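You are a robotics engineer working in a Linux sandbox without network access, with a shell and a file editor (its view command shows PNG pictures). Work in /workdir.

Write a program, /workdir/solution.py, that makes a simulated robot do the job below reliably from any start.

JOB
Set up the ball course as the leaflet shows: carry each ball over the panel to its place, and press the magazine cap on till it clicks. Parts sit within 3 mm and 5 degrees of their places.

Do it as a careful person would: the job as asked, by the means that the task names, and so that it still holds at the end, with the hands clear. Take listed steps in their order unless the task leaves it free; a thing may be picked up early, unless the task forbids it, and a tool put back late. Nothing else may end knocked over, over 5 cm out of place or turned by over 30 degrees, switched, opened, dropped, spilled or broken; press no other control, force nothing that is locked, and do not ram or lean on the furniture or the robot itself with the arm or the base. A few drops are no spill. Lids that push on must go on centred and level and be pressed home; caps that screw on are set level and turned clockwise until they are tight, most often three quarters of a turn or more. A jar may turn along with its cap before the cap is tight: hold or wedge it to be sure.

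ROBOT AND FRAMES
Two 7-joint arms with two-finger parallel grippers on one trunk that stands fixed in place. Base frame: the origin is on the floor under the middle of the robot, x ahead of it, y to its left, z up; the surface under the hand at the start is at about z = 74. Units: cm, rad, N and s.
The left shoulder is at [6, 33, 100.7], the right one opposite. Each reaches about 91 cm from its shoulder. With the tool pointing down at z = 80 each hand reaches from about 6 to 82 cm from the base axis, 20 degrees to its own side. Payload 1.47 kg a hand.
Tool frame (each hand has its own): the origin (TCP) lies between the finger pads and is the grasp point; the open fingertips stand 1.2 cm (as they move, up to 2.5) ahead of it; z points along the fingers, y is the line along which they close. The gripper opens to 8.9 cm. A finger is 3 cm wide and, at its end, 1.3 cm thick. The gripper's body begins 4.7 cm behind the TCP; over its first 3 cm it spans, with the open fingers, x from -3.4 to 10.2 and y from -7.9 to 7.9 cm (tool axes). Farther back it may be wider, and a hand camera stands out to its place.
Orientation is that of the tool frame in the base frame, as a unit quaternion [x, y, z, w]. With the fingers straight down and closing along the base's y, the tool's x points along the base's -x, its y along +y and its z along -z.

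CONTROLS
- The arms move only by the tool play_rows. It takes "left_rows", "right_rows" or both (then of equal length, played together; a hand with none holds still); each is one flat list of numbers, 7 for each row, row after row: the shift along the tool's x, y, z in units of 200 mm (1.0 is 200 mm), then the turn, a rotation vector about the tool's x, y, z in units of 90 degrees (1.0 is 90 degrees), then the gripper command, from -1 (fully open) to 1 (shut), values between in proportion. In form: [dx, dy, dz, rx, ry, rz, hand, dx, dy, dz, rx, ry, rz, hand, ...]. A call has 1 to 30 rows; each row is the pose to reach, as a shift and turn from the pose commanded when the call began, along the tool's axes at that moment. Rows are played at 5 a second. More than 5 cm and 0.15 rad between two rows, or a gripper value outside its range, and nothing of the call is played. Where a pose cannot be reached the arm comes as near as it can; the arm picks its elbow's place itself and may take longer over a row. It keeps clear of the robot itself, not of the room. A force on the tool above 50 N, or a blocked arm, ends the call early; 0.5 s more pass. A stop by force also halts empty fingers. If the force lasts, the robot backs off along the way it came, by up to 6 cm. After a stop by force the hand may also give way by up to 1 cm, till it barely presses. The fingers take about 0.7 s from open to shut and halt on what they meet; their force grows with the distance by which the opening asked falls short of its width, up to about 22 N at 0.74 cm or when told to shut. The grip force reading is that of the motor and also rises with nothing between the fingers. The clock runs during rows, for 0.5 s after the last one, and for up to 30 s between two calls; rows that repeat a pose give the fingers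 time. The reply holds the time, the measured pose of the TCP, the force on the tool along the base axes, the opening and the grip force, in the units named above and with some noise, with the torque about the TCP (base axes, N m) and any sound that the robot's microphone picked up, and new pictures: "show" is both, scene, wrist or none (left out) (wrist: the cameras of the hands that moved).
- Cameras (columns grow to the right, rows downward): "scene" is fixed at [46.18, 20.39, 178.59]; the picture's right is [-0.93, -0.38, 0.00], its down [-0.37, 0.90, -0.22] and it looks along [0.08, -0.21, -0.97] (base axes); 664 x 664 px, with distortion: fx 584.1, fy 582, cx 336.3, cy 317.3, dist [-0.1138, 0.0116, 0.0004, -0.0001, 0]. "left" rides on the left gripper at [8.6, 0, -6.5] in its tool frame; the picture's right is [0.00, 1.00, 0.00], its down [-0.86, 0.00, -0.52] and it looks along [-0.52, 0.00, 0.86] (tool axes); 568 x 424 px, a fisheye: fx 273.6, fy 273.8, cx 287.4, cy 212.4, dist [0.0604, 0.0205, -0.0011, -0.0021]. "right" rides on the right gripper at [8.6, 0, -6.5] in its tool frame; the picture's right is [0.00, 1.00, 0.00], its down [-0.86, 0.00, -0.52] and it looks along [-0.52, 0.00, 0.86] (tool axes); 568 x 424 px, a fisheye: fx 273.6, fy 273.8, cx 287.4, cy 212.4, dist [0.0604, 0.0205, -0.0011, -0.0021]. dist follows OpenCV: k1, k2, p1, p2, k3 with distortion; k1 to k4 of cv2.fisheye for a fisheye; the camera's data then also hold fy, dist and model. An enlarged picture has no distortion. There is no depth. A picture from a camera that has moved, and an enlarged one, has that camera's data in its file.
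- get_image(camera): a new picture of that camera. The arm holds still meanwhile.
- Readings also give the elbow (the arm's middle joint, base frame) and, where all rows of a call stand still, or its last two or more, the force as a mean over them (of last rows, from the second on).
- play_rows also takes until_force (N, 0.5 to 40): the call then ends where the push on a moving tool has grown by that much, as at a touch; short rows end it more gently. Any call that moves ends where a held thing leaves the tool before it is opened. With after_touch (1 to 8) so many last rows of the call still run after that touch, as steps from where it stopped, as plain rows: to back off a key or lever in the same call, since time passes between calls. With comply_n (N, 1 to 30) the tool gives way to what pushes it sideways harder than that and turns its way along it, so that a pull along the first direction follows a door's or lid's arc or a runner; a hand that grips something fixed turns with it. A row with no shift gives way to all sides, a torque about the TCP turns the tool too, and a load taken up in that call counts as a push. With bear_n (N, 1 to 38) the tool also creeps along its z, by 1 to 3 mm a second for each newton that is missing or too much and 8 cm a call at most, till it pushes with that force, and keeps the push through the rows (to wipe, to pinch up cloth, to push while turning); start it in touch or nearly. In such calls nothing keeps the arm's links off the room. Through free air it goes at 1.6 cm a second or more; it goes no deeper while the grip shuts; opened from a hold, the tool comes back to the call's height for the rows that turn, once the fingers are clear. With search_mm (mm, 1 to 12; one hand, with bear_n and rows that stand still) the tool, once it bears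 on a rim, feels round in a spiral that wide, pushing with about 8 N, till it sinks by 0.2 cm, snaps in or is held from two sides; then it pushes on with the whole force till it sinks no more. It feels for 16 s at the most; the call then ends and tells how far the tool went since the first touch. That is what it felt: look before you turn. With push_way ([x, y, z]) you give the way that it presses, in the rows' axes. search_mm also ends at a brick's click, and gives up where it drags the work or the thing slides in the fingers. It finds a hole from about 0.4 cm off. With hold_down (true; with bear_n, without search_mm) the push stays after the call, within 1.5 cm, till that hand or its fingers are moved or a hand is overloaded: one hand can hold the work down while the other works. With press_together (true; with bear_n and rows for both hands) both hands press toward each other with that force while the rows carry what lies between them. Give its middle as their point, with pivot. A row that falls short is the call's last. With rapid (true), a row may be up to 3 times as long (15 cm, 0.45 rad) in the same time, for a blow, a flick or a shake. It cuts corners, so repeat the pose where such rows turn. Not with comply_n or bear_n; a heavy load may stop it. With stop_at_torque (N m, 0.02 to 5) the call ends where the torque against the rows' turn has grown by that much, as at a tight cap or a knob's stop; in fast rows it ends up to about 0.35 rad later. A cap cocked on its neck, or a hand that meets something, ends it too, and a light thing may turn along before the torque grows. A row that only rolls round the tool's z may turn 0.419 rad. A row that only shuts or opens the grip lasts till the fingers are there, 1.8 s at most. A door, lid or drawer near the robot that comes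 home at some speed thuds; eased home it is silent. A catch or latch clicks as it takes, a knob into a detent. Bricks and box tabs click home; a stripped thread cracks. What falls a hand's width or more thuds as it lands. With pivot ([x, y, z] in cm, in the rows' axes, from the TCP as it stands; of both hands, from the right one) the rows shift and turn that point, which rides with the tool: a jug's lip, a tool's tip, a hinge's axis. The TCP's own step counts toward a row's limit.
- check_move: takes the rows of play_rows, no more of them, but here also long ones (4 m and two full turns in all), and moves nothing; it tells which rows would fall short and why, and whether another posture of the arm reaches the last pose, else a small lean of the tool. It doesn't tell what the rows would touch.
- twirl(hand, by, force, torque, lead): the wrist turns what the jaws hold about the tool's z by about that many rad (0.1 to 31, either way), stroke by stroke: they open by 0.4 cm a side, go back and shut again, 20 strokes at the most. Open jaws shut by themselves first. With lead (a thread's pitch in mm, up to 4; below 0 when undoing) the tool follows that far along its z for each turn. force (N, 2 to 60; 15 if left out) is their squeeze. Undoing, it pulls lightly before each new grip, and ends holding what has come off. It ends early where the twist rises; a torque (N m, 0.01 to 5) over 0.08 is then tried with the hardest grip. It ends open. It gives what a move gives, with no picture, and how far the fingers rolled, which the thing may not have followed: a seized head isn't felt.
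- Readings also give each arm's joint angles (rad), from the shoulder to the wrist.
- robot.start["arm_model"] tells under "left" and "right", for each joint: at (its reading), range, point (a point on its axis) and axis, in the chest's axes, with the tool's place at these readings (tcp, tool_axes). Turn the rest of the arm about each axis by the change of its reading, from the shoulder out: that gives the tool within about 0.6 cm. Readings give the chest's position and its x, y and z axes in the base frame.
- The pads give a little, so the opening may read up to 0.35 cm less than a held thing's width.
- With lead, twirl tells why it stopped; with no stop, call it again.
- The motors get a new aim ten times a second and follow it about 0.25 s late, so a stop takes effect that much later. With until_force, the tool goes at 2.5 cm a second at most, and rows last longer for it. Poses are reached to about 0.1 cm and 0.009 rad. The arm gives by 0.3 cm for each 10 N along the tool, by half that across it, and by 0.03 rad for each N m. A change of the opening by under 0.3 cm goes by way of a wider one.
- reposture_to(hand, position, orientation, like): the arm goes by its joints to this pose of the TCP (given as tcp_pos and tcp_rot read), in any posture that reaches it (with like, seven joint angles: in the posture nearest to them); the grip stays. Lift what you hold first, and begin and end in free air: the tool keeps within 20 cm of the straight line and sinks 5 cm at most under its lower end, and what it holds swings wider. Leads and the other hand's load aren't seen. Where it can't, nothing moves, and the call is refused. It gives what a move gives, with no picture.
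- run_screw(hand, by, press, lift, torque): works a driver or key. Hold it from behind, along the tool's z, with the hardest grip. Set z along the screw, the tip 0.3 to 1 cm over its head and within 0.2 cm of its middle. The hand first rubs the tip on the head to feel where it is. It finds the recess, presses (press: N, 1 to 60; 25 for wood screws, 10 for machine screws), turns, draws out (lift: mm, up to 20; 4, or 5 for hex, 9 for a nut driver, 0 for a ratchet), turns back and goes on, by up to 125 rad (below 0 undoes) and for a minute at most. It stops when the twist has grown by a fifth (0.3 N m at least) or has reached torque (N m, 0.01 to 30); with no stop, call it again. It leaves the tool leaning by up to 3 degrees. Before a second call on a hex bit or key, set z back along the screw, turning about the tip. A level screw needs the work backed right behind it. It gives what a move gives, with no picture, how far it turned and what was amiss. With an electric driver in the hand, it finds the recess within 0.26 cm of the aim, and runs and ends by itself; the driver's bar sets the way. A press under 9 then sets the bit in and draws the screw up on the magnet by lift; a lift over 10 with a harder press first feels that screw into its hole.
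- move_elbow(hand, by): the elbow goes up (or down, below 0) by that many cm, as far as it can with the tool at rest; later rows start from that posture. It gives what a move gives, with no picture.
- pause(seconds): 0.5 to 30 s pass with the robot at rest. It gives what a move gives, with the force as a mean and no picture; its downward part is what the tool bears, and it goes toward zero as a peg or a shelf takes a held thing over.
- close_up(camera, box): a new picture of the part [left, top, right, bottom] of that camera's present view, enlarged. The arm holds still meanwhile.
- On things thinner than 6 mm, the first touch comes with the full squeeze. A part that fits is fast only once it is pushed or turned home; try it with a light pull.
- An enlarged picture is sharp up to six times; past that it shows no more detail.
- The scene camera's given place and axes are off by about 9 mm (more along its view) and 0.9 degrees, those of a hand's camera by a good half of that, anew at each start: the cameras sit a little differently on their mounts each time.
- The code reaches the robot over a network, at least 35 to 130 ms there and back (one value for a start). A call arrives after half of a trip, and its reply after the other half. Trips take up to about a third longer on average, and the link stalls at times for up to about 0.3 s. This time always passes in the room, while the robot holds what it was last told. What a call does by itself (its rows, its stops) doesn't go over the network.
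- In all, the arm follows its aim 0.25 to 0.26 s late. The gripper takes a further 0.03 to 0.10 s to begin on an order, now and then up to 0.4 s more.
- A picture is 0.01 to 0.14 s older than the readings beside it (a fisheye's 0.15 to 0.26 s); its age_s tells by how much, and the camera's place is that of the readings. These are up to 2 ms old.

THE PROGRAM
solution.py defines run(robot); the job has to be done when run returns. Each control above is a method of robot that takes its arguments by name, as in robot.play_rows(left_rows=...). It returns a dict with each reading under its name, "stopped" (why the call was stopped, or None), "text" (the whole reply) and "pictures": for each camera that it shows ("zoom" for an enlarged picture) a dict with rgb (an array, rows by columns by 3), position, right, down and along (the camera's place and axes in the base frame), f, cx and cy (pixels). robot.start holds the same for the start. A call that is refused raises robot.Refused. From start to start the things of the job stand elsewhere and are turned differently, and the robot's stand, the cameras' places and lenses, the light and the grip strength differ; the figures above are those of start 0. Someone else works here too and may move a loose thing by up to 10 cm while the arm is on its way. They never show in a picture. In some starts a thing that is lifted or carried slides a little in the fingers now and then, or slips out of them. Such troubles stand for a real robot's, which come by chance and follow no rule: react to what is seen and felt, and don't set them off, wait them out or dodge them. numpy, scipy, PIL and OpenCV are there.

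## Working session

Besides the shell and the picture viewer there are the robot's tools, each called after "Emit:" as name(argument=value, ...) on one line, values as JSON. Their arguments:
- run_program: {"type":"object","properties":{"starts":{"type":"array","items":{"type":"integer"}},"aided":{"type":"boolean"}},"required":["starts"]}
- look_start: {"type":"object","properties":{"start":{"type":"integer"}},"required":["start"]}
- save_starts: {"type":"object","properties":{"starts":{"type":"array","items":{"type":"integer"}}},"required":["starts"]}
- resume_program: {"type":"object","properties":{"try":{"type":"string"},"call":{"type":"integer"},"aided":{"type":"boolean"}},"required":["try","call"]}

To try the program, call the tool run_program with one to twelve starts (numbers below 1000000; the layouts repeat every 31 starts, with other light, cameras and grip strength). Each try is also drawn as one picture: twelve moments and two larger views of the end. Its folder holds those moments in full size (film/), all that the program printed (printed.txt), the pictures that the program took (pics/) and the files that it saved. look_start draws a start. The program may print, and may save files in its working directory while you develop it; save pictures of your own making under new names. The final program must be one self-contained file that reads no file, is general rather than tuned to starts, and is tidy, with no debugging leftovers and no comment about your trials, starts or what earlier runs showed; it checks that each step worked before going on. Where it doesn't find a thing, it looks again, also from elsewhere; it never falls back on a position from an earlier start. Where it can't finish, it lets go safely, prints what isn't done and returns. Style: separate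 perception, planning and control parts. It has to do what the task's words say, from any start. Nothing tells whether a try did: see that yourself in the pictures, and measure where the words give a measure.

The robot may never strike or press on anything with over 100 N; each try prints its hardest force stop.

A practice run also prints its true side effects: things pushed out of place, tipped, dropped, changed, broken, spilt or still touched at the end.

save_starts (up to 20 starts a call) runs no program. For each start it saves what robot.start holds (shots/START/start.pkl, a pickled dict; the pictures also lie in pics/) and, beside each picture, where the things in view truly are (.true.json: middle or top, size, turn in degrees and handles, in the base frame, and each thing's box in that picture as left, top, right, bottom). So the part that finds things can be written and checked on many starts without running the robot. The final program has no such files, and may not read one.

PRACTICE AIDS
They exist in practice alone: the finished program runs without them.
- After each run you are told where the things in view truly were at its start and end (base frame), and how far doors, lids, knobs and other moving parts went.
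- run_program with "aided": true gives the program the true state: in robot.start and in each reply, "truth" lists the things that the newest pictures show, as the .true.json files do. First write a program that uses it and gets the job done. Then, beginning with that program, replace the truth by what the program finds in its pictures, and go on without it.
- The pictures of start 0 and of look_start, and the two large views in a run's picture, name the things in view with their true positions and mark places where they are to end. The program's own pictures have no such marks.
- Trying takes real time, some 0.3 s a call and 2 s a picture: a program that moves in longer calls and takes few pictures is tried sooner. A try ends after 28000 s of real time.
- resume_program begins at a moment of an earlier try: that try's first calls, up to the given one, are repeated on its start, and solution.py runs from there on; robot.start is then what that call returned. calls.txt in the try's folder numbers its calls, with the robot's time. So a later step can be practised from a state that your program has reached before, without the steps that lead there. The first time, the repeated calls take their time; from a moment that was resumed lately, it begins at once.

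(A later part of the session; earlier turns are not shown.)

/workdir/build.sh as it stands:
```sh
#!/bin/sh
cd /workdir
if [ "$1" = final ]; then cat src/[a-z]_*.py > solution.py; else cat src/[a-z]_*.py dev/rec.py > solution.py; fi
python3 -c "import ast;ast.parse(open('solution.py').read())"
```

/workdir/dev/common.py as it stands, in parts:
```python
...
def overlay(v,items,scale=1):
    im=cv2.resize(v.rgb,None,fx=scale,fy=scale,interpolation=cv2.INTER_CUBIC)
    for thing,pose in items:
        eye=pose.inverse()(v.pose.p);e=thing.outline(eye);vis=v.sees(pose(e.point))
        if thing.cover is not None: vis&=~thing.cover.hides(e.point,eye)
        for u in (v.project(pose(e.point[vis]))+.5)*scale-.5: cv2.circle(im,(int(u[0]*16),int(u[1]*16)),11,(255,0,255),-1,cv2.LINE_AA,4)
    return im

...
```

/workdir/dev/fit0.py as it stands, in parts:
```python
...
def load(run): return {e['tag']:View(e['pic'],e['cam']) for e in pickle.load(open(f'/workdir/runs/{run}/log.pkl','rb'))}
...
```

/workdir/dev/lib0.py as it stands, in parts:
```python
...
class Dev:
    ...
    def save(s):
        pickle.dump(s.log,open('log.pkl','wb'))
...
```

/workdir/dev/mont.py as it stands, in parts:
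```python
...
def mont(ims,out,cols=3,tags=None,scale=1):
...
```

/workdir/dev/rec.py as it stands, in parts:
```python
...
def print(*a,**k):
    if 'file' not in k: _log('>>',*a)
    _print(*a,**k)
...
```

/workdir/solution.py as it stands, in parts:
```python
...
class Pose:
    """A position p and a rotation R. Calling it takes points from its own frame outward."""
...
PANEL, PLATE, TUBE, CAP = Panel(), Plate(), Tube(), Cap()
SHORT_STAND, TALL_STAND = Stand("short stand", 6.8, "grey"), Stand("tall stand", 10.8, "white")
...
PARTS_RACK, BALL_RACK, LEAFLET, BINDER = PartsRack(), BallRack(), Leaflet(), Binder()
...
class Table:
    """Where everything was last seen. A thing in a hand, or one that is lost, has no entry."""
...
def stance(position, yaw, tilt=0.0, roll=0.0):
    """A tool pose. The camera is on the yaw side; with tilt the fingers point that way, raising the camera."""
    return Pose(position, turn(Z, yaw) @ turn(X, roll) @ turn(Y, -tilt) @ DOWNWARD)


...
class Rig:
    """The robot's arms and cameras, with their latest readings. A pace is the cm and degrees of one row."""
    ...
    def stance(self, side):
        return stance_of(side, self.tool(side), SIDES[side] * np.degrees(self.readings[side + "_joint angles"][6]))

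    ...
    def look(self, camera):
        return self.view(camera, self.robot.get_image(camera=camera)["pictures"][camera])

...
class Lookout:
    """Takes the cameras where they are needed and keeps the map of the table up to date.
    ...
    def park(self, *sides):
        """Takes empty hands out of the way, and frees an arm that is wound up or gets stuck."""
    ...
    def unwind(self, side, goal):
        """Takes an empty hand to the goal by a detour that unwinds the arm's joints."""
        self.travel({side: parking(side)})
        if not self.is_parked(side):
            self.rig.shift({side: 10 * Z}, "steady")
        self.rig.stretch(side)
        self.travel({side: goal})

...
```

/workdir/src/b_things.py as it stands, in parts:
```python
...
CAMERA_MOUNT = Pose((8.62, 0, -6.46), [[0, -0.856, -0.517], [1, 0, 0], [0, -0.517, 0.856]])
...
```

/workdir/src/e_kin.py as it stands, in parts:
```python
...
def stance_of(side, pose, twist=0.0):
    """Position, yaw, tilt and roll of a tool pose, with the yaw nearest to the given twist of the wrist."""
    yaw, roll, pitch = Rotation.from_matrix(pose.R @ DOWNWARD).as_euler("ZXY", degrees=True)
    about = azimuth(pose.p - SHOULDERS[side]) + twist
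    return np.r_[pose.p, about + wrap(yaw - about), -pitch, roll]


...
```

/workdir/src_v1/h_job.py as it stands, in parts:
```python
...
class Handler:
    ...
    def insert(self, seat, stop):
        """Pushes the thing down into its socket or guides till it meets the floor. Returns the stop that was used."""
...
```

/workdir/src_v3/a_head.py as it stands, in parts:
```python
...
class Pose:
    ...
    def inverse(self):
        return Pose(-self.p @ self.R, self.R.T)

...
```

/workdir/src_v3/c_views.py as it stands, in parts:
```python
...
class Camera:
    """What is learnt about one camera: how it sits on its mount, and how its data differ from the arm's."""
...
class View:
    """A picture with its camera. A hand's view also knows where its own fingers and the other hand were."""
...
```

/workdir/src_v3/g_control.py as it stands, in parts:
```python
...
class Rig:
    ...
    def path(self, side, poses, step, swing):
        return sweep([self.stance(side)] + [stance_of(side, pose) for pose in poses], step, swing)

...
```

View /workdir/v/b265.png

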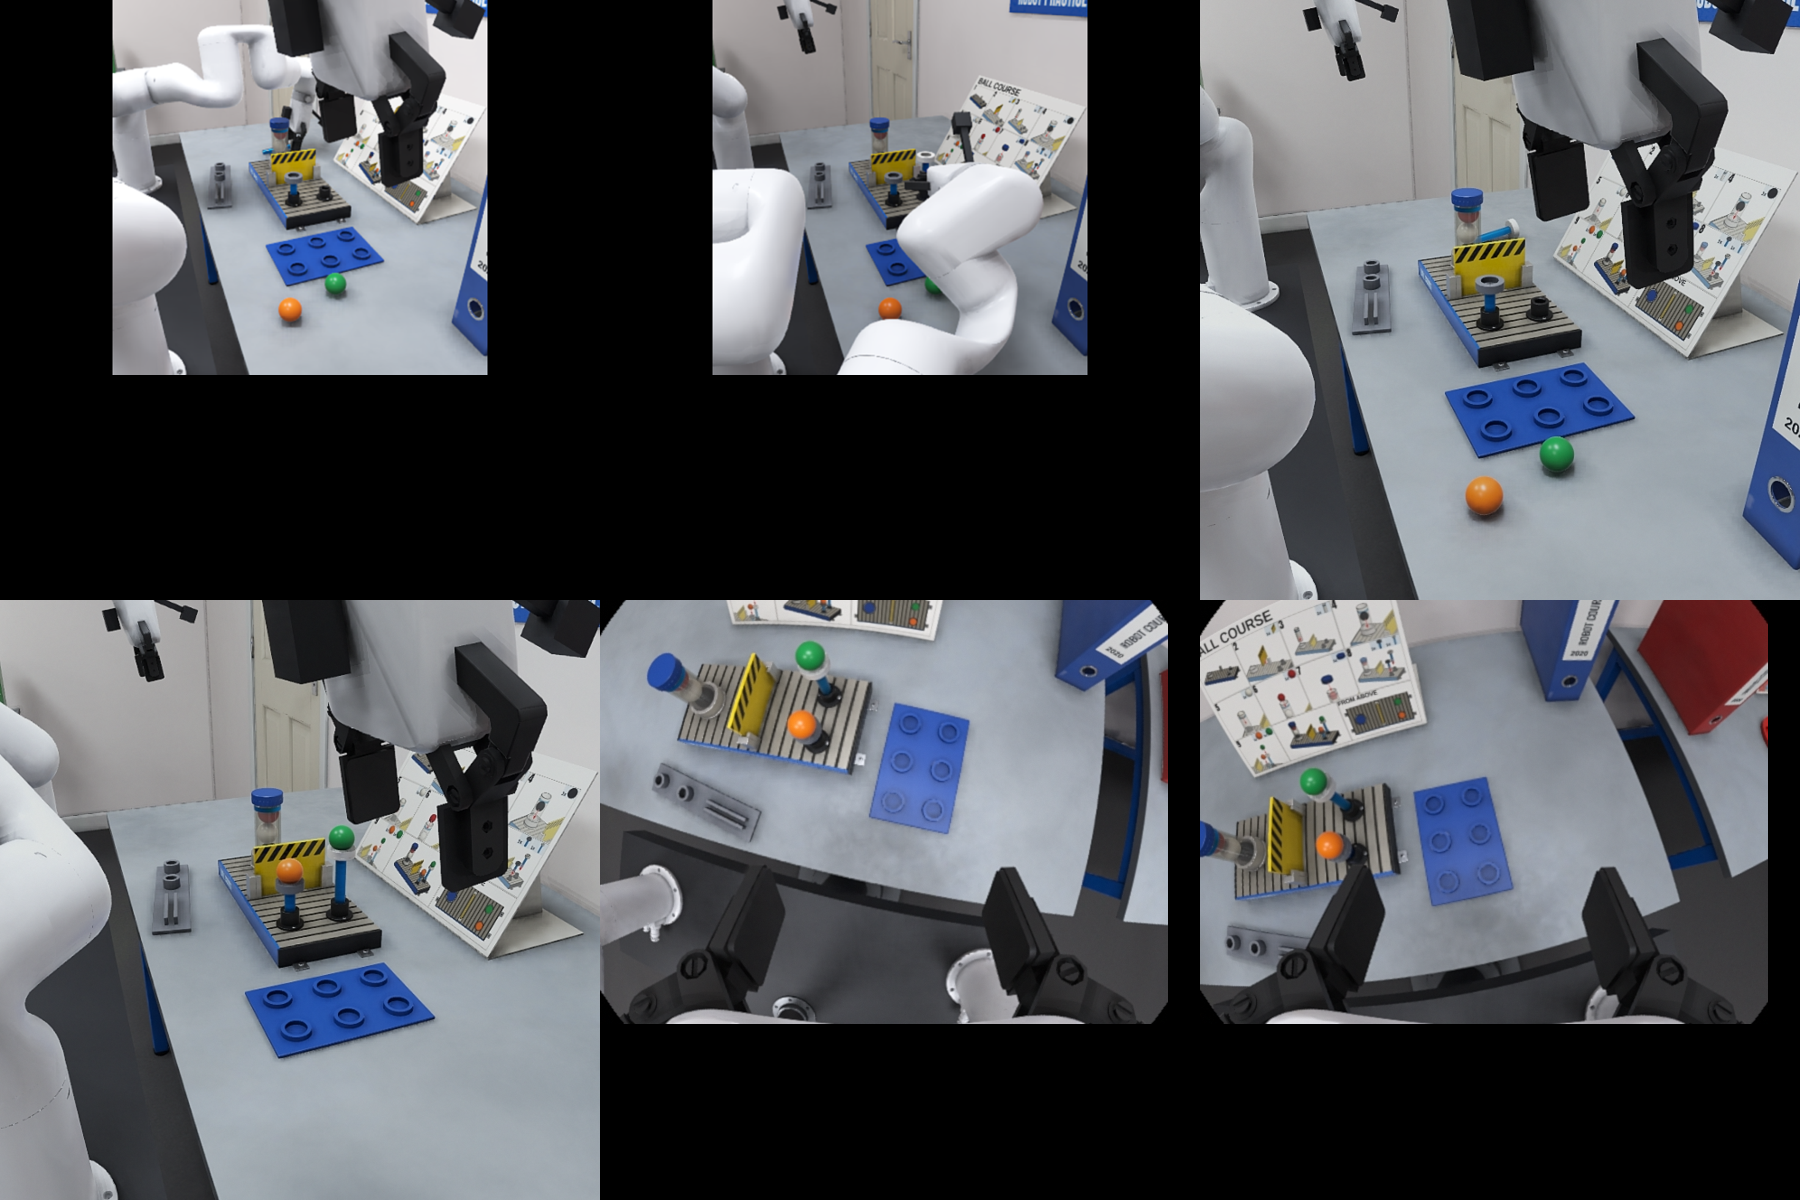

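```bash
cd /workdir && cp solution.py solution_v1_final.py && cat dev/flip.py | head -40; cat > dev/probe.py <<'EOF'

def run(robot):
    np.set_printoptions(suppress=True,precision=2,linewidth=200)
    class R:
        start=robot.start; Refused=robot.Refused
        def __getattr__(s,name):
            def call(**k):
                out=getattr(robot,name)(**k)
                print(name,out.get('clock'),out.get('stopped'),out.get('heard'))
                if name!='check_move' and 'right_tcp_pos' in out:
                    print('   R',out['right_tcp_pos'],out['right_joint angles'],out['right_elbow'],out['right_ft_force'])
                    print('   L',out['left_tcp_pos'],out['left_joint angles'],out['left_elbow'])
                if name=='reposture_to': print(out['text'][:400])
                for t in out.get('truth',[]):
                    if 'binder' in t['name']: print('   binder',t['centre'])
                return out
            return call
    print(robot.start['text'][:900])
    rig=Rig(R());L=Lookout(rig)
    rig.readings.update(robot.pause(seconds=0.5))
    print(rig.readings['right_joint angles'],rig.readings['right_tcp_pos'],rig.readings['left_tcp_pos'])
    L.table=Table(Pose((45.5,15,74)),{BINDER:Pose((67.5,-42,74)),TUBE:Pose((45.5,26.5,77.6)),PLATE:Pose((45.5,15,77)),TALL_STAND:Pose((49.5,4,77.4))})
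    L.park('right')
    rig.look('scene')
    L.park('left')
    rig.look('scene')
    L.unwind('right',stance((29.4,-27.6,100),0,0))
    rig.look('scene')
EOF
cat src/[a-z]_*.py dev/probe.py > solution.py
```

```text
# ---- practice harness: lets the cap go, turned over, above the bare table ----
STEPS=tuple(s for s in STEPS if s.thing in _ONLY)
_D={'n':0}
_carry=Handler.carry
_two=Handler.take_with_two_hands
def _t(self,seat):
    _D['n']=99;_log('>> TWO HANDS');return _two(self,seat)
Handler.take_with_two_hands=_t
def _c(self,seat,stop,*a,**k):
    th=self.thing
    if th is CAP and _D['n']<3 and seat.push==20:
        _D['n']+=1;self.lookout.park(other(self.side))
        spot=self.origin[0].pose.p
        s=stance_of(self.side,self.rig.tool(self.side))
        tool=stance(spot*[1,1,0]+(TABLE+16)*Z,s[3],s[4]+20+15*_D['n'])
        self.go([leaned(self.side,self.rig.tool(self.side).shifted(13*Z)),tool],'steady')
        _log('>> DROP',th)
        self.rig.set_fingers(self.side,OPEN);_D['watch']=th
        raise Setback('laid down')
    _carry(self,seat,stop,*a,**k)
Handler.carry=_c
_stock=Lookout.take_stock
def _s(self):
    _stock(self);th=_D.pop('watch',None)
    if th:
        p=self.table.poses.get(th);t=_true(th,p(th.middle) if p else self.table.panel.p)
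        _log('>> LANDED',th,t and (t['centre'],t['tilt']),'found',p and (p(th.middle).round(1),round(angle_between(p.axis,Z))))
Lookout.take_stock=_s
Job.MOST_TRIES=6
```

Emit:
resume_program(try="036_start265", call=354, aided=true)

```text
start 265: the program ran to its end; ended at 613 s after 26 calls; force stops 3, the hardest at 56 N; side effects: none; picture: runs/037_start265/film.png
truly, at the start (base frame, cm): magazine tube middle [60.5, 39.0, 80.1], turned -169.0 degrees; tall ball stand middle [38.2, 33.6, 79.4], turned -175.0 degrees; short ball stand middle [56.5, 24.1, 77.4], turned -146.0 degrees; hurdle plate middle [26.3, 18.5, 79.0], turned -100.0 degrees; practice ball middle [42.5, -4.6, 75.9], turned -117.0 degrees; practice ball middle [32.6, 1.5, 75.9], turned -95.0 degrees; practice ball middle [56.0, 3.7, 75.9], turned 96.0 degrees; practice ball middle [38.9, -24.5, 75.9], turned -141.0 degrees; practice ball middle [29.4, -27.6, 75.9], turned -98.0 degrees; magazine cap middle [49.3, 46.2, 74.9], turned -49.0 degrees; ball rack middle [41.5, -13.5, 74.5], turned -90.0 degrees; parts rack middle [27.5, 25.4, 75.3], turned -100.0 degrees; ring binder middle [67.5, -42.0, 89.9], turned -90.0 degrees; leaflet middle [74.9, 10.2, 87.3], turned -88.0 degrees
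truly, at the end (base frame, cm): magazine tube middle [45.5, 26.6, 83.7], turned 174.0 degrees; tall ball stand middle [36.3, 42.0, 75.5], turned -134.0 degrees; short ball stand middle [41.5, 4.0, 80.8], turned -173.0 degrees; hurdle plate middle [45.4, 15.0, 81.2], turned -180.0 degrees; practice ball middle [45.4, 26.6, 79.5], turned -48.0 degrees; practice ball middle [45.6, 26.5, 83.3], turned -95.0 degrees; practice ball middle [45.4, 26.6, 87.1], turned 75.0 degrees; practice ball middle [38.9, -24.5, 75.9], turned -141.0 degrees; practice ball middle [29.4, -27.6, 75.9], turned -98.0 degrees; magazine cap middle [45.5, 26.6, 89.9], turned -90.0 degrees; ball rack middle [41.5, -13.5, 74.5], turned -90.0 degrees; parts rack middle [27.5, 25.4, 75.3], turned -100.0 degrees; ring binder middle [67.5, -42.0, 89.9], turned -90.0 degrees
2.363, -0.065, 1.447, -0.417] [-11.94, -28.9, 124.12] [-0.3, -0.1, -0.6]
   L [6.74, 49.6, 113.54] [-2.206, -1.862, -1.04, 3.093, 0.569, 1.447, -1.709] [19.6, 6.93, 94.52]
   binder [67.5, -42.0, 89.9]
play_rows 602.2 None None
   R [30.11, -46.27, 109.92] [-0.278, -0.833, -0.183, 2.361, -0.065, 1.447, -0.417] [-11.94, -28.9, 124.12] [-0.5, 0.2, 0.2]
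   L [30.03, 45.89, 110.13] [-1.943, -1.218, 0.559, 2.272, 0.757, 1.95, -1.421] [17.88, 9.93, 114.69]
   binder [67.5, -42.0, 89.9]
reposture_to 605.2 None None
   R [30.1, -46.29, 109.91] [-0.278, -0.833, -0.183, 2.363, -0.065, 1.447, -0.417] [-11.94, -28.9, 124.12] [-1.0, -0.3, -0.1]
   L [72.02, 33.02, 134.7] [-0.225, 0.0, 0.225, 1.71, 0.002, 0.089, -0.002] [11.43, 32.87, 129.77]
clock: 605.2
left_tcp_pos: [72.02, 33.02, 134.7]
left_tcp_rot: [0.783, 0.0, 0.622, 0.0]
left_ft_force: [-0.4, 0.5, -0.8]
left_torque: [0.03, 0.02, 0.03]
left_opening: 8.85
left_gripper_force: 0.1
left_joint angles: [-0.225, 0.0, 0.225, 1.71, 0.002, 0.089, -0.002]
left_elbow: [11.43, 32.87, 129.77]
right_tcp_pos: [30.1, -46.29, 109.91]
right_tcp_rot: [0.996, 0.004, 0.085, 0.0]
right_ft_force: [-1.0
   binder [67.5, -42.0, 89.9]
play_rows 607.6 None None
   R [30.11, -46.26, 109.91] [-0.278, -0.833, -0.182, 2.363, -0.065, 1.447, -0.417] [-11.94, -28.9, 124.12] [0.2, -0.4, -0.5]
   L [29.79, 46.25, 109.61] [-0.342, -0.843, -0.148, 2.381, -0.035, 1.44, -0.443] [-11.43, 27.37, 124.26]
   binder [67.5, -42.0, 89.9]
get_image None None None
   binder [67.5, -42.0, 89.9]
reposture_to 610.1 None None
   R [72.0, -32.95, 134.67] [-0.073, 0.0, 0.073, 1.709, -0.012, 0.096, 0.012] [11.05, -33.09, 130.11] [0.5, 0.6, 0.0]
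   L [29.78, 46.26, 109.59] [-0.342, -0.845, -0.148, 2.382, -0.037, 1.44, -0.443] [-11.31, 27.44, 124.3]
clock: 610.1
left_tcp_pos: [29.78, 46.26, 109.59]
left_tcp_rot: [0.996, 0.002, 0.087, -0.001]
left_ft_force: [0.3, 0.2, -0.9]
left_torque: [0.01, 0.0, -0.03]
left_opening: 8.85
left_gripper_force: 0.1
left_joint angles: [-0.342, -0.845, -0.148, 2.382, -0.037, 1.44, -0.443]
left_elbow: [-11.31, 27.44, 124.3]
right_tcp_pos: [72.0, -32.95, 134.67]
right_tcp_rot: [0.785, -0.001, 0.62, 0.0]
right_ft_fo
play_rows 612.7 None None
   R [29.72, -27.57, 99.88] [0.101, -0.857, 0.093, 2.63, 0.07, 1.358, 0.15] [-12.52, -34.38, 123.87] [-0.1, 0.5, 0.0]
   L [29.78, 46.24, 109.58] [-0.342, -0.845, -0.148, 2.382, -0.037, 1.44, -0.443] [-11.31, 27.44, 124.3]
   binder [67.5, -42.0, 89.9]
get_image None None None
   binder [67.5, -42.0, 89.9]
```

```bash
cd /workdir && head -60 runs/037_start265/printed.txt | cut -c1-220; ls runs/037_start265; ./build.sh
```

```text
4.45 times; it has an f, cx and cy of its own
[-2.012, -1.169, -0.209, 1.66, -0.77, 2.569, -2.812] [-5.11, -14.18, 126.41] [6.67, 49.68, 113.49]
play_rows 573.0 None None
   R [-5.37, -14.06, 126.52] [-3.06, -0.585, -0.442, 1.536, -0.365, 2.32, -1.237] [18.24, -30.07, 128.01] [-0.7, -0.5, 0.1]
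   L [6.68, 49.68, 113.49] [1.014, -1.604, -1.367, 2.351, 0.654, 2.66, -1.466] [-5.11, 60.67, 100.88]
play_rows 573.8 None None
   R [-5.34, -14.09, 126.53] [-3.058, -0.586, -0.442, 1.538, -0.367, 2.321, -1.239] [17.92, -29.66, 127.71] [0.0, 0.7, 0.7]
   L [6.67, 49.67, 113.49] [1.014, -1.604, -1.367, 2.351, 0.654, 2.66, -1.466] [-5.11, 60.67, 100.88]
play_rows 574.6 None None
   R [-5.34, -14.09, 126.53] [-3.058, -0.586, -0.442, 1.536, -0.367, 2.321, -1.241] [17.92, -29.66, 127.71] [-0.4, -1.0, 0.3]
   L [6.67, 49.67, 113.49] [1.014, -1.604, -1.367, 2.351, 0.654, 2.66, -1.466] [-5.11, 60.67, 100.88]
play_rows 575.4 None None
   R [-5.34, -14.09, 126.53] [-3.058, -0.586, -0.442, 1.536, -0.367, 2.321, -1.241] [17.92, -29.66, 127.71] [0.7, -0.1, -0.3]
   L [6.67, 49.67, 113.49] [1.014, -1.604, -1.367, 2.351, 0.654, 2.66, -1.466] [-5.11, 60.67, 100.88]
play_rows 576.2 None None
   R [-5.34, -14.09, 126.53] [-3.061, -0.585, -0.443, 1.536, -0.365, 2.321, -1.234] [17.92, -29.74, 127.59] [-0.4, 0.3, 0.2]
   L [6.67, 49.67, 113.49] [1.014, -1.604, -1.367, 2.351, 0.654, 2.66, -1.466] [-5.11, 60.67, 100.88]
play_rows 577.1 None None
   R [-5.34, -14.09, 126.53] [-3.061, -0.585, -0.442, 1.536, -0.365, 2.321, -1.234] [17.92, -29.74, 127.59] [0.2, -0.1, 0.0]
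   L [6.67, 49.67, 113.49] [1.014, -1.604, -1.367, 2.351, 0.654, 2.66, -1.466] [-5.11, 60.67, 100.88]
play_rows 577.9 None None
   R [-5.34, -14.09, 126.53] [-3.061, -0.585, -0.442, 1.536, -0.365, 2.321, -1.234] [17.92, -29.74, 127.59] [-0.4, -0.1, -0.6]
   L [6.67, 49.67, 113.49] [1.014, -1.604, -1.367, 2.351, 0.654, 2.66, -1.466] [-5.11, 60.67, 100.88]
play_rows 578.7 None None
   R [-5.34, -14.09, 126.53] [-3.061, -0.585, -0.442, 1.536, -0.365, 2.321, -1.234] [17.92, -29.74, 127.59] [0.3, 0.2, -0.2]
   L [6.67, 49.67, 113.49] [1.014, -1.604, -1.367, 2.351, 0.654, 2.66, -1.466] [-5.11, 60.67, 100.88]
play_rows 581.5 None None
   R [18.62, -35.87, 115.37] [-3.067, -1.56, 0.136, 2.039, 0.096, 2.644, 2.066] [35.19, -31.32, 106.42] [0.3, -0.2, 0.3]
   L [6.67, 49.66, 113.5] [1.014, -1.604, -1.367, 2.351, 0.654, 2.66, -1.466] [-5.11, 60.67, 100.88]
play_rows 584.0 None None
   R [19.66, -36.73, 114.8] [-1.77, -1.374, 0.332, 2.187, 0.368, 2.189, 1.03] [13.33, -5.97, 111.54] [-0.3, 0.1, -0.3]
   L [6.67, 49.68, 113.49] [1.014, -1.604, -1.367, 2.351, 0.654, 2.66, -1.466] [-5.11, 60.67, 100.88]
play_rows 586.6 None None
   R [20.86, -37.66, 114.34] [-0.618, -1.066, 0.051, 2.283, 0.148, 1.88, -0.754] [-12.59, -19.42, 119.55] [-0.5, 0.6, 0.0]
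   L [6.67, 49.66, 113.5] [1.014, -1.604, -1.367, 2.351, 0.654, 2.66, -1.466] [-5.11, 60.67, 100.88]
play_rows 589.2 None None
   R [29.95, -45.99, 109.93] [-0.668, -0.826, 0.054, 2.365, 0.14, 1.463, -0.635] [-8.09, -21.64, 124.37] [-0.4, 0.8, 0.2]
   L [6.67, 49.68, 113.49] [1.014, -1.604, -1.367, 2.351, 0.654, 2.66, -1.466] [-5.11, 60.67, 100.88]
   binder [67.5, -42.0, 89.9]
reposture_to 591.5 None None
   R [72.0, -32.95, 134.74] [-0.148, 0.0, 0.147, 1.712, -0.024, 0.084, 0.023] [11.32, -33.12, 129.97] [0.5, 0.6, -0.6]
   L [6.66, 49.69, 113.49] [1.014, -1.604, -1.367, 2.351, 0.654, 2.66, -1.466] [-5.11, 60.67, 100.88]
clock: 591.5
left_tcp_pos: [6.66, 49.69, 113.49]
left_tcp_rot: [-0.089, -0.671, 0.227, 0.7]
left_ft_force: [0.6, 0.2, -0.9]
left_torque: [0.04, 0.01, 0.0]
left_opening: 5.74
left_gripper_force: 0.0
left_joint angles: [1.014, -1.604, -1.367, 2.351, 0.654, 2.66, -1.466]
left_elbow: [-5.11, 60.67, 100.88]
right_tcp_pos: [72.0, -32.95, 134.74]
right_tcp_rot: [0.782, -0.001, 0.623, 0.002]
right_ft_forc
play_rows 594.0 None None
   R [30.07, -46.28, 109.9] [-0.278, -0.834, -0.183, 2.363, -0.065, 1.447, -0.419] [-11.94, -28.9, 124.12] [0.0, -0.1, 0.2]
   L [6.67, 49.67, 113.49] [1.014, -1.604, -1.367, 2.351, 0.654, 2.66, -1.466] [-5.11, 60.67, 100.88]
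   binder [67.5, -42.0, 89.9]
get_image None None None
   binder [67.5, -42.0, 89.9]
calls.txt
film
film.png
pics
printed.txt
solution.py
```

Emit:
run_program(starts=[265], aided=true)

```text
start 265: the program ran to its end; ended at 674 s after 420 calls; force stops 0; side effects: none; picture: runs/038_start265/film.png
truly, at the start (base frame, cm): magazine tube middle [60.5, 39.0, 80.1], turned -169.0 degrees; tall ball stand middle [38.2, 33.6, 79.4], turned -175.0 degrees; short ball stand middle [56.5, 24.1, 77.4], turned -146.0 degrees; hurdle plate middle [26.3, 18.5, 79.0], turned -100.0 degrees; practice ball middle [42.5, -4.6, 75.9], turned -117.0 degrees; practice ball middle [32.6, 1.5, 75.9], turned -95.0 degrees; practice ball middle [56.0, 3.7, 75.9], turned 96.0 degrees; practice ball middle [38.9, -24.5, 75.9], turned -141.0 degrees; practice ball middle [29.4, -27.6, 75.9], turned -98.0 degrees; magazine cap middle [49.3, 46.2, 74.9], turned -49.0 degrees; ball rack middle [41.5, -13.5, 74.5], turned -90.0 degrees; parts rack middle [27.5, 25.4, 75.3], turned -100.0 degrees; ring binder middle [67.5, -42.0, 89.9], turned -90.0 degrees; leaflet middle [74.9, 10.2, 87.3], turned -88.0 degrees
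truly, at the end (base frame, cm): magazine tube middle [45.5, 26.5, 83.7], turned 171.0 degrees; tall ball stand middle [49.5, 4.0, 82.8], turned -106.0 degrees; short ball stand middle [41.5, 4.0, 80.8], turned -177.0 degrees; hurdle plate middle [45.6, 15.0, 81.2], turned -180.0 degrees; practice ball middle [45.6, 26.4, 79.5], turned -39.0 degrees; practice ball middle [45.4, 26.6, 83.3], turned -80.0 degrees; practice ball middle [45.6, 26.4, 87.1], turned 85.0 degrees; practice ball middle [49.5, 4.0, 89.6], turned 179.0 degrees; practice ball middle [41.5, 4.0, 85.6], turned -68.0 degrees; magazine cap middle [45.5, 26.5, 89.9], turned -80.0 degrees; parts rack middle [27.5, 25.4, 75.3], turned -100.0 degrees; ring binder middle [67.5, -42.0, 89.9], turned -90.0 degrees
Setback: the tall stand slipped out of the fingers.
Setback: the tall stand slipped out of the fingers.
Setback: the tall stand slipped out of the fingers.
Setback: the fingers met something on their way to the tall stand.
The ball course is set up.
real 634 cpu 161
```

```bash
cd /workdir/dev && cat > /tmp/a.py <<'EOF'
from common import *
for f in sorted(glob.glob('/workdir/runs/036_start265/pics/*.json')):
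    n=int(os.path.basename(f)[:3])
    if n<360 or n>425: continue
    d=json.load(open(f))
    if 'position' not in d: print(os.path.basename(f),list(d)); continue
    cam=Pose(d['position'],Rotation.from_matrix(np.column_stack([d['right'],d['down'],d['along']])).as_matrix())
    tool=cam@CAMERA_MOUNT.inverse()
    print(os.path.basename(f),stance_of('right',tool).round(1))
print(d)
EOF
python3 /tmp/a.py; grep -E "watch|UNWIND|BEYOND|CANNOT|PLAN" ../runs/038_start265/dev.log | tail -22
```

```text
 38  71   watch left [ 46.  38.  93. -90.  71.   0.]
 53  90 PLAN tube left 0.0 gap 2.00 [61. 39. 85. 10.  0.  0.] [ 46.  27.  89. -10.   0.  -0.]
 69 115   watch right [45.  4. 93. 90. 71.  0.]
 83 131 PLAN black ball left 3.5 gap 0.49 [ 43.  -4.  77. -90.  -0.   0.] [ 46.  27.  93. -10.  -0.  -0.]
106 173 PLAN white ball left 1.2 gap 1.68 [ 33.   1.  77. -30.  -0.   0.] [ 46.  27.  93. -10.  -0.  -0.]
128 206 PLAN red ball left 2.1 gap 0.86 [56.  4. 77. -0. -0.  0.] [ 46.  27.  93. -10.  -0.  -0.]
151 240 PLAN cap left 0.5 gap 1.91 [49. 46. 77. 20. -0. -0.] [ 46.  27.  92. -10.  -0.  -0.]
166 262   watch right [26. 16. 98. 30. 61. -0.]
174 274 PLAN short stand left 0.0 gap 2.00 [ 57.  24.  81. -10.   0.   0.] [ 42.   4.  85. -40.   0.  -0.]
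189 296   CANNOT right [18.  4. 93.  0. 71.  0.]
191 299   watch right [ 41. -19.  93.  90.  71.  -0.]
206 316 PLAN tall stand left 0.0 gap 0.66 [38. 34. 85. -0. -0. -0.] [ 50.   4.  89. -40.   0.  -0.]
238 357 PLAN tall stand left 0.1 gap 0.61 [38. 34. 85.  0.  0. -0.] [ 50.   4.  89. -40.   0.  -0.]
270 402 PLAN tall stand left 0.1 gap 0.53 [38. 33. 85.  0.  0.  0.] [ 50.   4.  89. -40.   0.  -0.]
300 445 PLAN tall stand left 6.6 gap 0.43 [38. 33. 80. -1.  0. -8.] [45. 45. 80. 90. -0. -8.]
328 507 PLAN tall stand left 3.8 gap 1.35 [ 39.  32.  80. -85.   8.  10.] [ 49.   5.  88. -30.  70.  -0.]
344 557   watch right [ 44. -18.  93.  75.  71.  -0.]
356 571 PLAN orange ball right 1.4 gap 2.00 [ 30. -28.  77.  10. -10.   0.] [42.  4. 87. 40.  0. -0.]
359 578   CANNOT right [ 30. -28.  77.  10. -10.   0.]
359 578 >> BEYOND pick
362 585 >> UNWIND right [-0.56 -0.    0.56  1.71  0.02  0.09 -0.02]
382 618 PLAN green ball right 1.3 gap 1.79 [ 39. -25.  77.  70.  -0.   0.] [49.  4. 91. 30.  0. -0.]Traceback (most recent call last):
  File "/tmp/a.py", line 1, in <module>
    from common import *
ModuleNotFoundError: No module named 'common'
```

```bash
cd /workdir && python3 -c "
from PIL import Image
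fs=['runs/036_start265/pics/%s.png'%n for n in ('369_left','392_zoom','393_zoom','405_right','430_right','352_right')]
W=Image.new('RGB',(1710,1000))
for i,f in enumerate(fs):
    im=Image.open(f).convert('RGB');im.thumbnail((570,500));W.paste(im,(570*(i%3),500*(i//3)))
W.save('v/b265.png')"
```

```text
(no output)
```

View /workdir/v/b265.png

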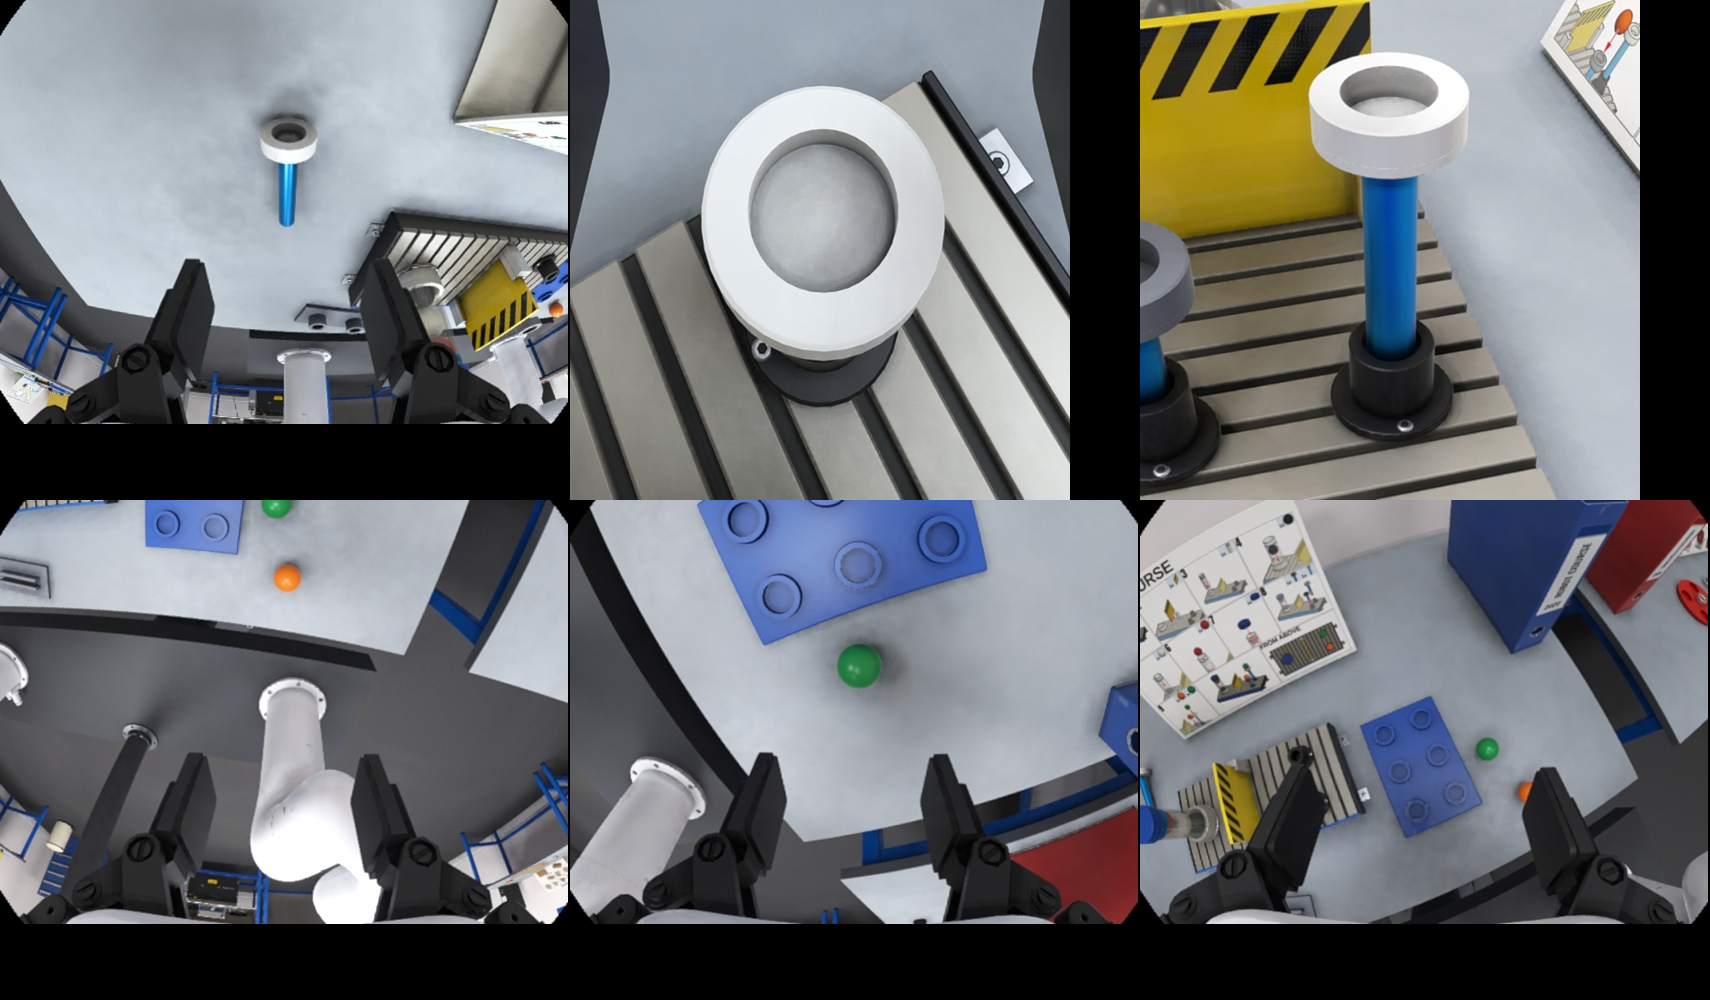

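```bash
cd /workdir/dev && cat > /tmp/a.py <<'EOF'
from common import *
from PIL import Image
ims=[];tags=[]
for f in sorted(glob.glob('/workdir/runs/036_start265/pics/*.json')):
    n=int(os.path.basename(f)[:3])
    if n<345: continue
    d=json.load(open(f))
    if 'position' not in d: print(os.path.basename(f),list(d)); continue
    cam=Pose(d['position'],Rotation.from_matrix(np.column_stack([d['right'],d['down'],d['along']])).as_matrix())
    tool=cam@CAMERA_MOUNT.inverse()
    print(os.path.basename(f),stance_of('right',tool).round(1))
    if 'right' in f[-12:] and n in (352,405,430,452,455,457):
        d['rgb']=np.array(Image.open(f[:-4]+'png').convert('RGB'))
        v=View(d,Camera('right'))
        ims.append(overlay(v,[(BINDER,Pose((67.5,-42,74)))]));tags.append(n)
mont(ims,'/workdir/v/a.png',3,tags)
print({k:v for k,v in d.items() if k!='rgb'})
EOF
PYTHONPATH=. python3 /tmp/a.py;awk '$2>600' ../runs/036_start265/calls.txt | paste -sd' ' | sed 's/ s /s:/g' | fold -w 200
```

```text
366 611.9s:play_rows 367 612.0s:close_up 368 615.4s:play_rows 369 616.4s:play_rows 370 618.1s:play_rows 371 619.5s:play_rows 372 619.6s:close_up 373 626.6s:play_rows 374 628.9s:play_rows 375 629.0s:cl
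ose_up 376 630.6s:play_rows 377 631.6s:play_rows 378 632.6s:play_rows 379 633.6s:play_rows 380 636.1s:play_rows 381 637.3s:play_rows 382 639.5s:play_rows 383 639.6s:close_up 384 642.2s:play_rows 385 6
42.3s:check_move 386 642.4s:check_move 387 642.5s:check_move 388 642.6s:check_move 389 642.7s:get_image 390 647.6s:play_rows 391 647.8s:close_up 392 651.2s:play_rows 393 652.6s:play_rows 394 654.0s:pl
ay_rows 395 654.1s:close_up 396 661.0s:play_rows 397 662.6s:play_rows 398 662.7s:close_up 399 664.3s:play_rows 400 665.3s:play_rows 401 666.3s:play_rows 402 667.3s:play_rows 403 669.4s:play_rows 404 6
70.6s:play_rows 405 672.8s:play_rows 406 672.9s:close_up 407 676.1s:play_rows 408 678.1s:play_rows 409 678.2s:get_image 410 678.3s:get_image 411 680.2s:play_rows 412 680.3s:get_image 413 680.4s:get_im
age 414 683.2s:play_rows 415 683.3s:get_image 416 686.3s:play_rows 417 686.4s:get_image 418 689.3s:play_rows 419 689.4s:get_image 420 692.3s:play_rows 421 692.4s:get_image 422 695.2s:play_rows 423 695
.3s:get_imageTraceback (most recent call last):
  File "/tmp/a.py", line 1, in <module>
    from common import *
  File "/workdir/dev/common.py", line 2, in <module>
    for f in sorted(glob.glob('/workdir/src/[a-f]_*.py')): exec(compile(open(f).read(),f,'exec'))
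                                                           ~~~~^^^^^^^^^^^^^^^^^^^^^^^^^^^^^^^^^^
  File "/workdir/src/a_head.py", line 12, in <module>
    import cv2
ModuleNotFoundError: No module named 'cv2'
```

View /workdir/v/a.png

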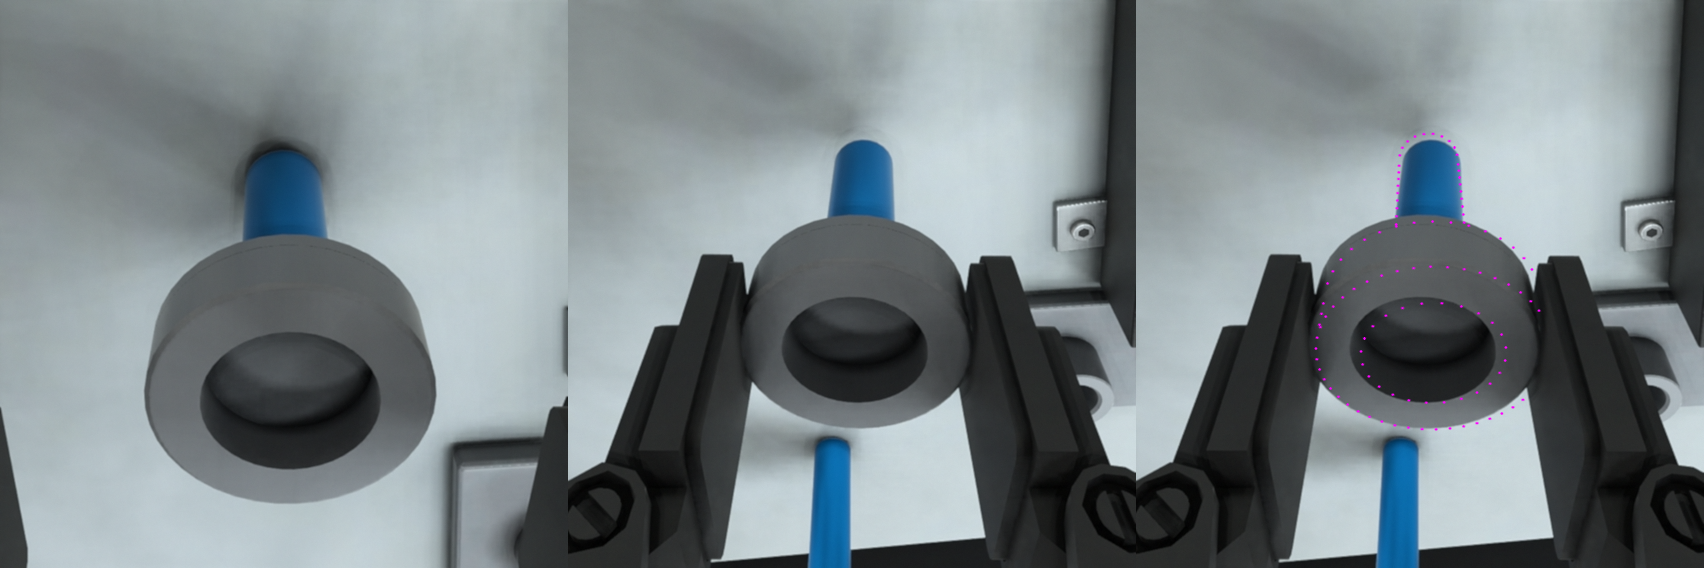

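```bash
cd /workdir/dev && python3 -c "import sys;sys.path.insert(0,'.');exec(open('/tmp/a.py').read())"
```

```text
348_left.json [ 32.6  39.2 110.    0.1  32.7  -0.5]
349_right.json [ 32.2  -9.2 109.8  -0.2  33.    0.1]
351_left.json [ 35.   42.4 108.8  24.7  50.3   0.3]
352_right.json [ 35.2 -12.1 108.6 -24.6  50.1   0.3]
354_right.json [ 41.3  16.8  99.8 -40.1  35.1  -0.1]
356_right.json [46.3  7.2 99.3 94.8 35.2  0.1]
358_left.json [41.2 13.6 99.6 40.  34.7  0.3]
361_left.json [ 46.1  22.6  99.7 -95.2  35.1   0.1]
363_scene.json [ 17.5 -62.9 111.8  69.6  96.3  -0. ]
369_left.json [ 61.6  44.8  90.3   7.8 -12.4   0.1]
371_zoom.json [ 61.6  44.7  82.    7.4 -12.4   0. ]
375_zoom.json [ 61.6  44.6  80.2   7.2 -11.9   0.1]
381_zoom.json [ 48.7   4.7  93.1 -30.1  70.1   0.3]
382_zoom.json [ 43.9 -18.6  92.6  75.   71.    0. ]
388_zoom.json [ 48.8   4.6  87.9 -30.   70.6  -0.2]
389_zoom.json [ 43.9 -18.6  92.6  75.   71.    0. ]
392_zoom.json [ 48.8   4.6  94.9 -30.   70.6  -0.1]
393_zoom.json [ 43.9 -18.6  92.6  75.   71.    0. ]
405_right.json [ 29.7 -27.7 109.3  10.2  -9.9   0. ]
407_zoom.json [ 29.8 -27.7  81.4   9.7 -10.    0. ]
412_zoom.json [ 29.8 -27.5  80.4  10.2 -10.    0.1]
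416_zoom.json [41.8  4.  90.6 39.8 -0.3  0.2]
424_zoom.json [41.6  4.  94.2 39.8 -0.3  0.2]
430_right.json [ 38.9 -24.3  90.9  69.9  -0.1   0.1]
432_zoom.json [ 39.1 -24.9  81.4  69.9  -0.1   0.1]
436_zoom.json [ 39.  -24.6  80.2  70.3   0.1  -0.1]
440_zoom.json [49.6  3.9 94.8 50.   0.1  0.4]
448_zoom.json [49.6  3.9 97.5 49.9  0.2 -0. ]
451_left.json [ 28.5  40.2 109.9 -12.2  32.9  -0.2]
452_right.json [ 28.5 -10.2 109.6  11.9  32.7  -0.3]
454_left.json [ 29.8  45.4 108.7  13.2  50.1   0.3]
455_right.json [ 30.2 -15.4 108.7 -13.   49.9  -0. ]
457_right.json [ 36.5  15.6  99.8 -28.   35.2   0. ]
459_right.json [ 43.5   7.5  99.5 106.6  35.4   0. ]
461_left.json [36.5 14.2 99.8 27.6 34.7  0. ]
463_left.json [  43.3   22.6   99.6 -107.    34.8    0.1]
465_scene.json [ 17.5 -62.9 111.8  69.6  96.3  -0. ]
{'position': [14.95, -69.83, 119.7], 'right': [0.9376, -0.3478, 0.0], 'down': [-0.1459, -0.3934, -0.9077], 'along': [0.3157, 0.851, -0.4196], 'f': 676.0, 'cx': 336.3, 'cy': 317.3, 'fy': 673.7, 'dist': [-0.1138, 0.0116, 0.0004, -0.0001, 0], 'model': 'radial', 'age_s': 0.079}
```

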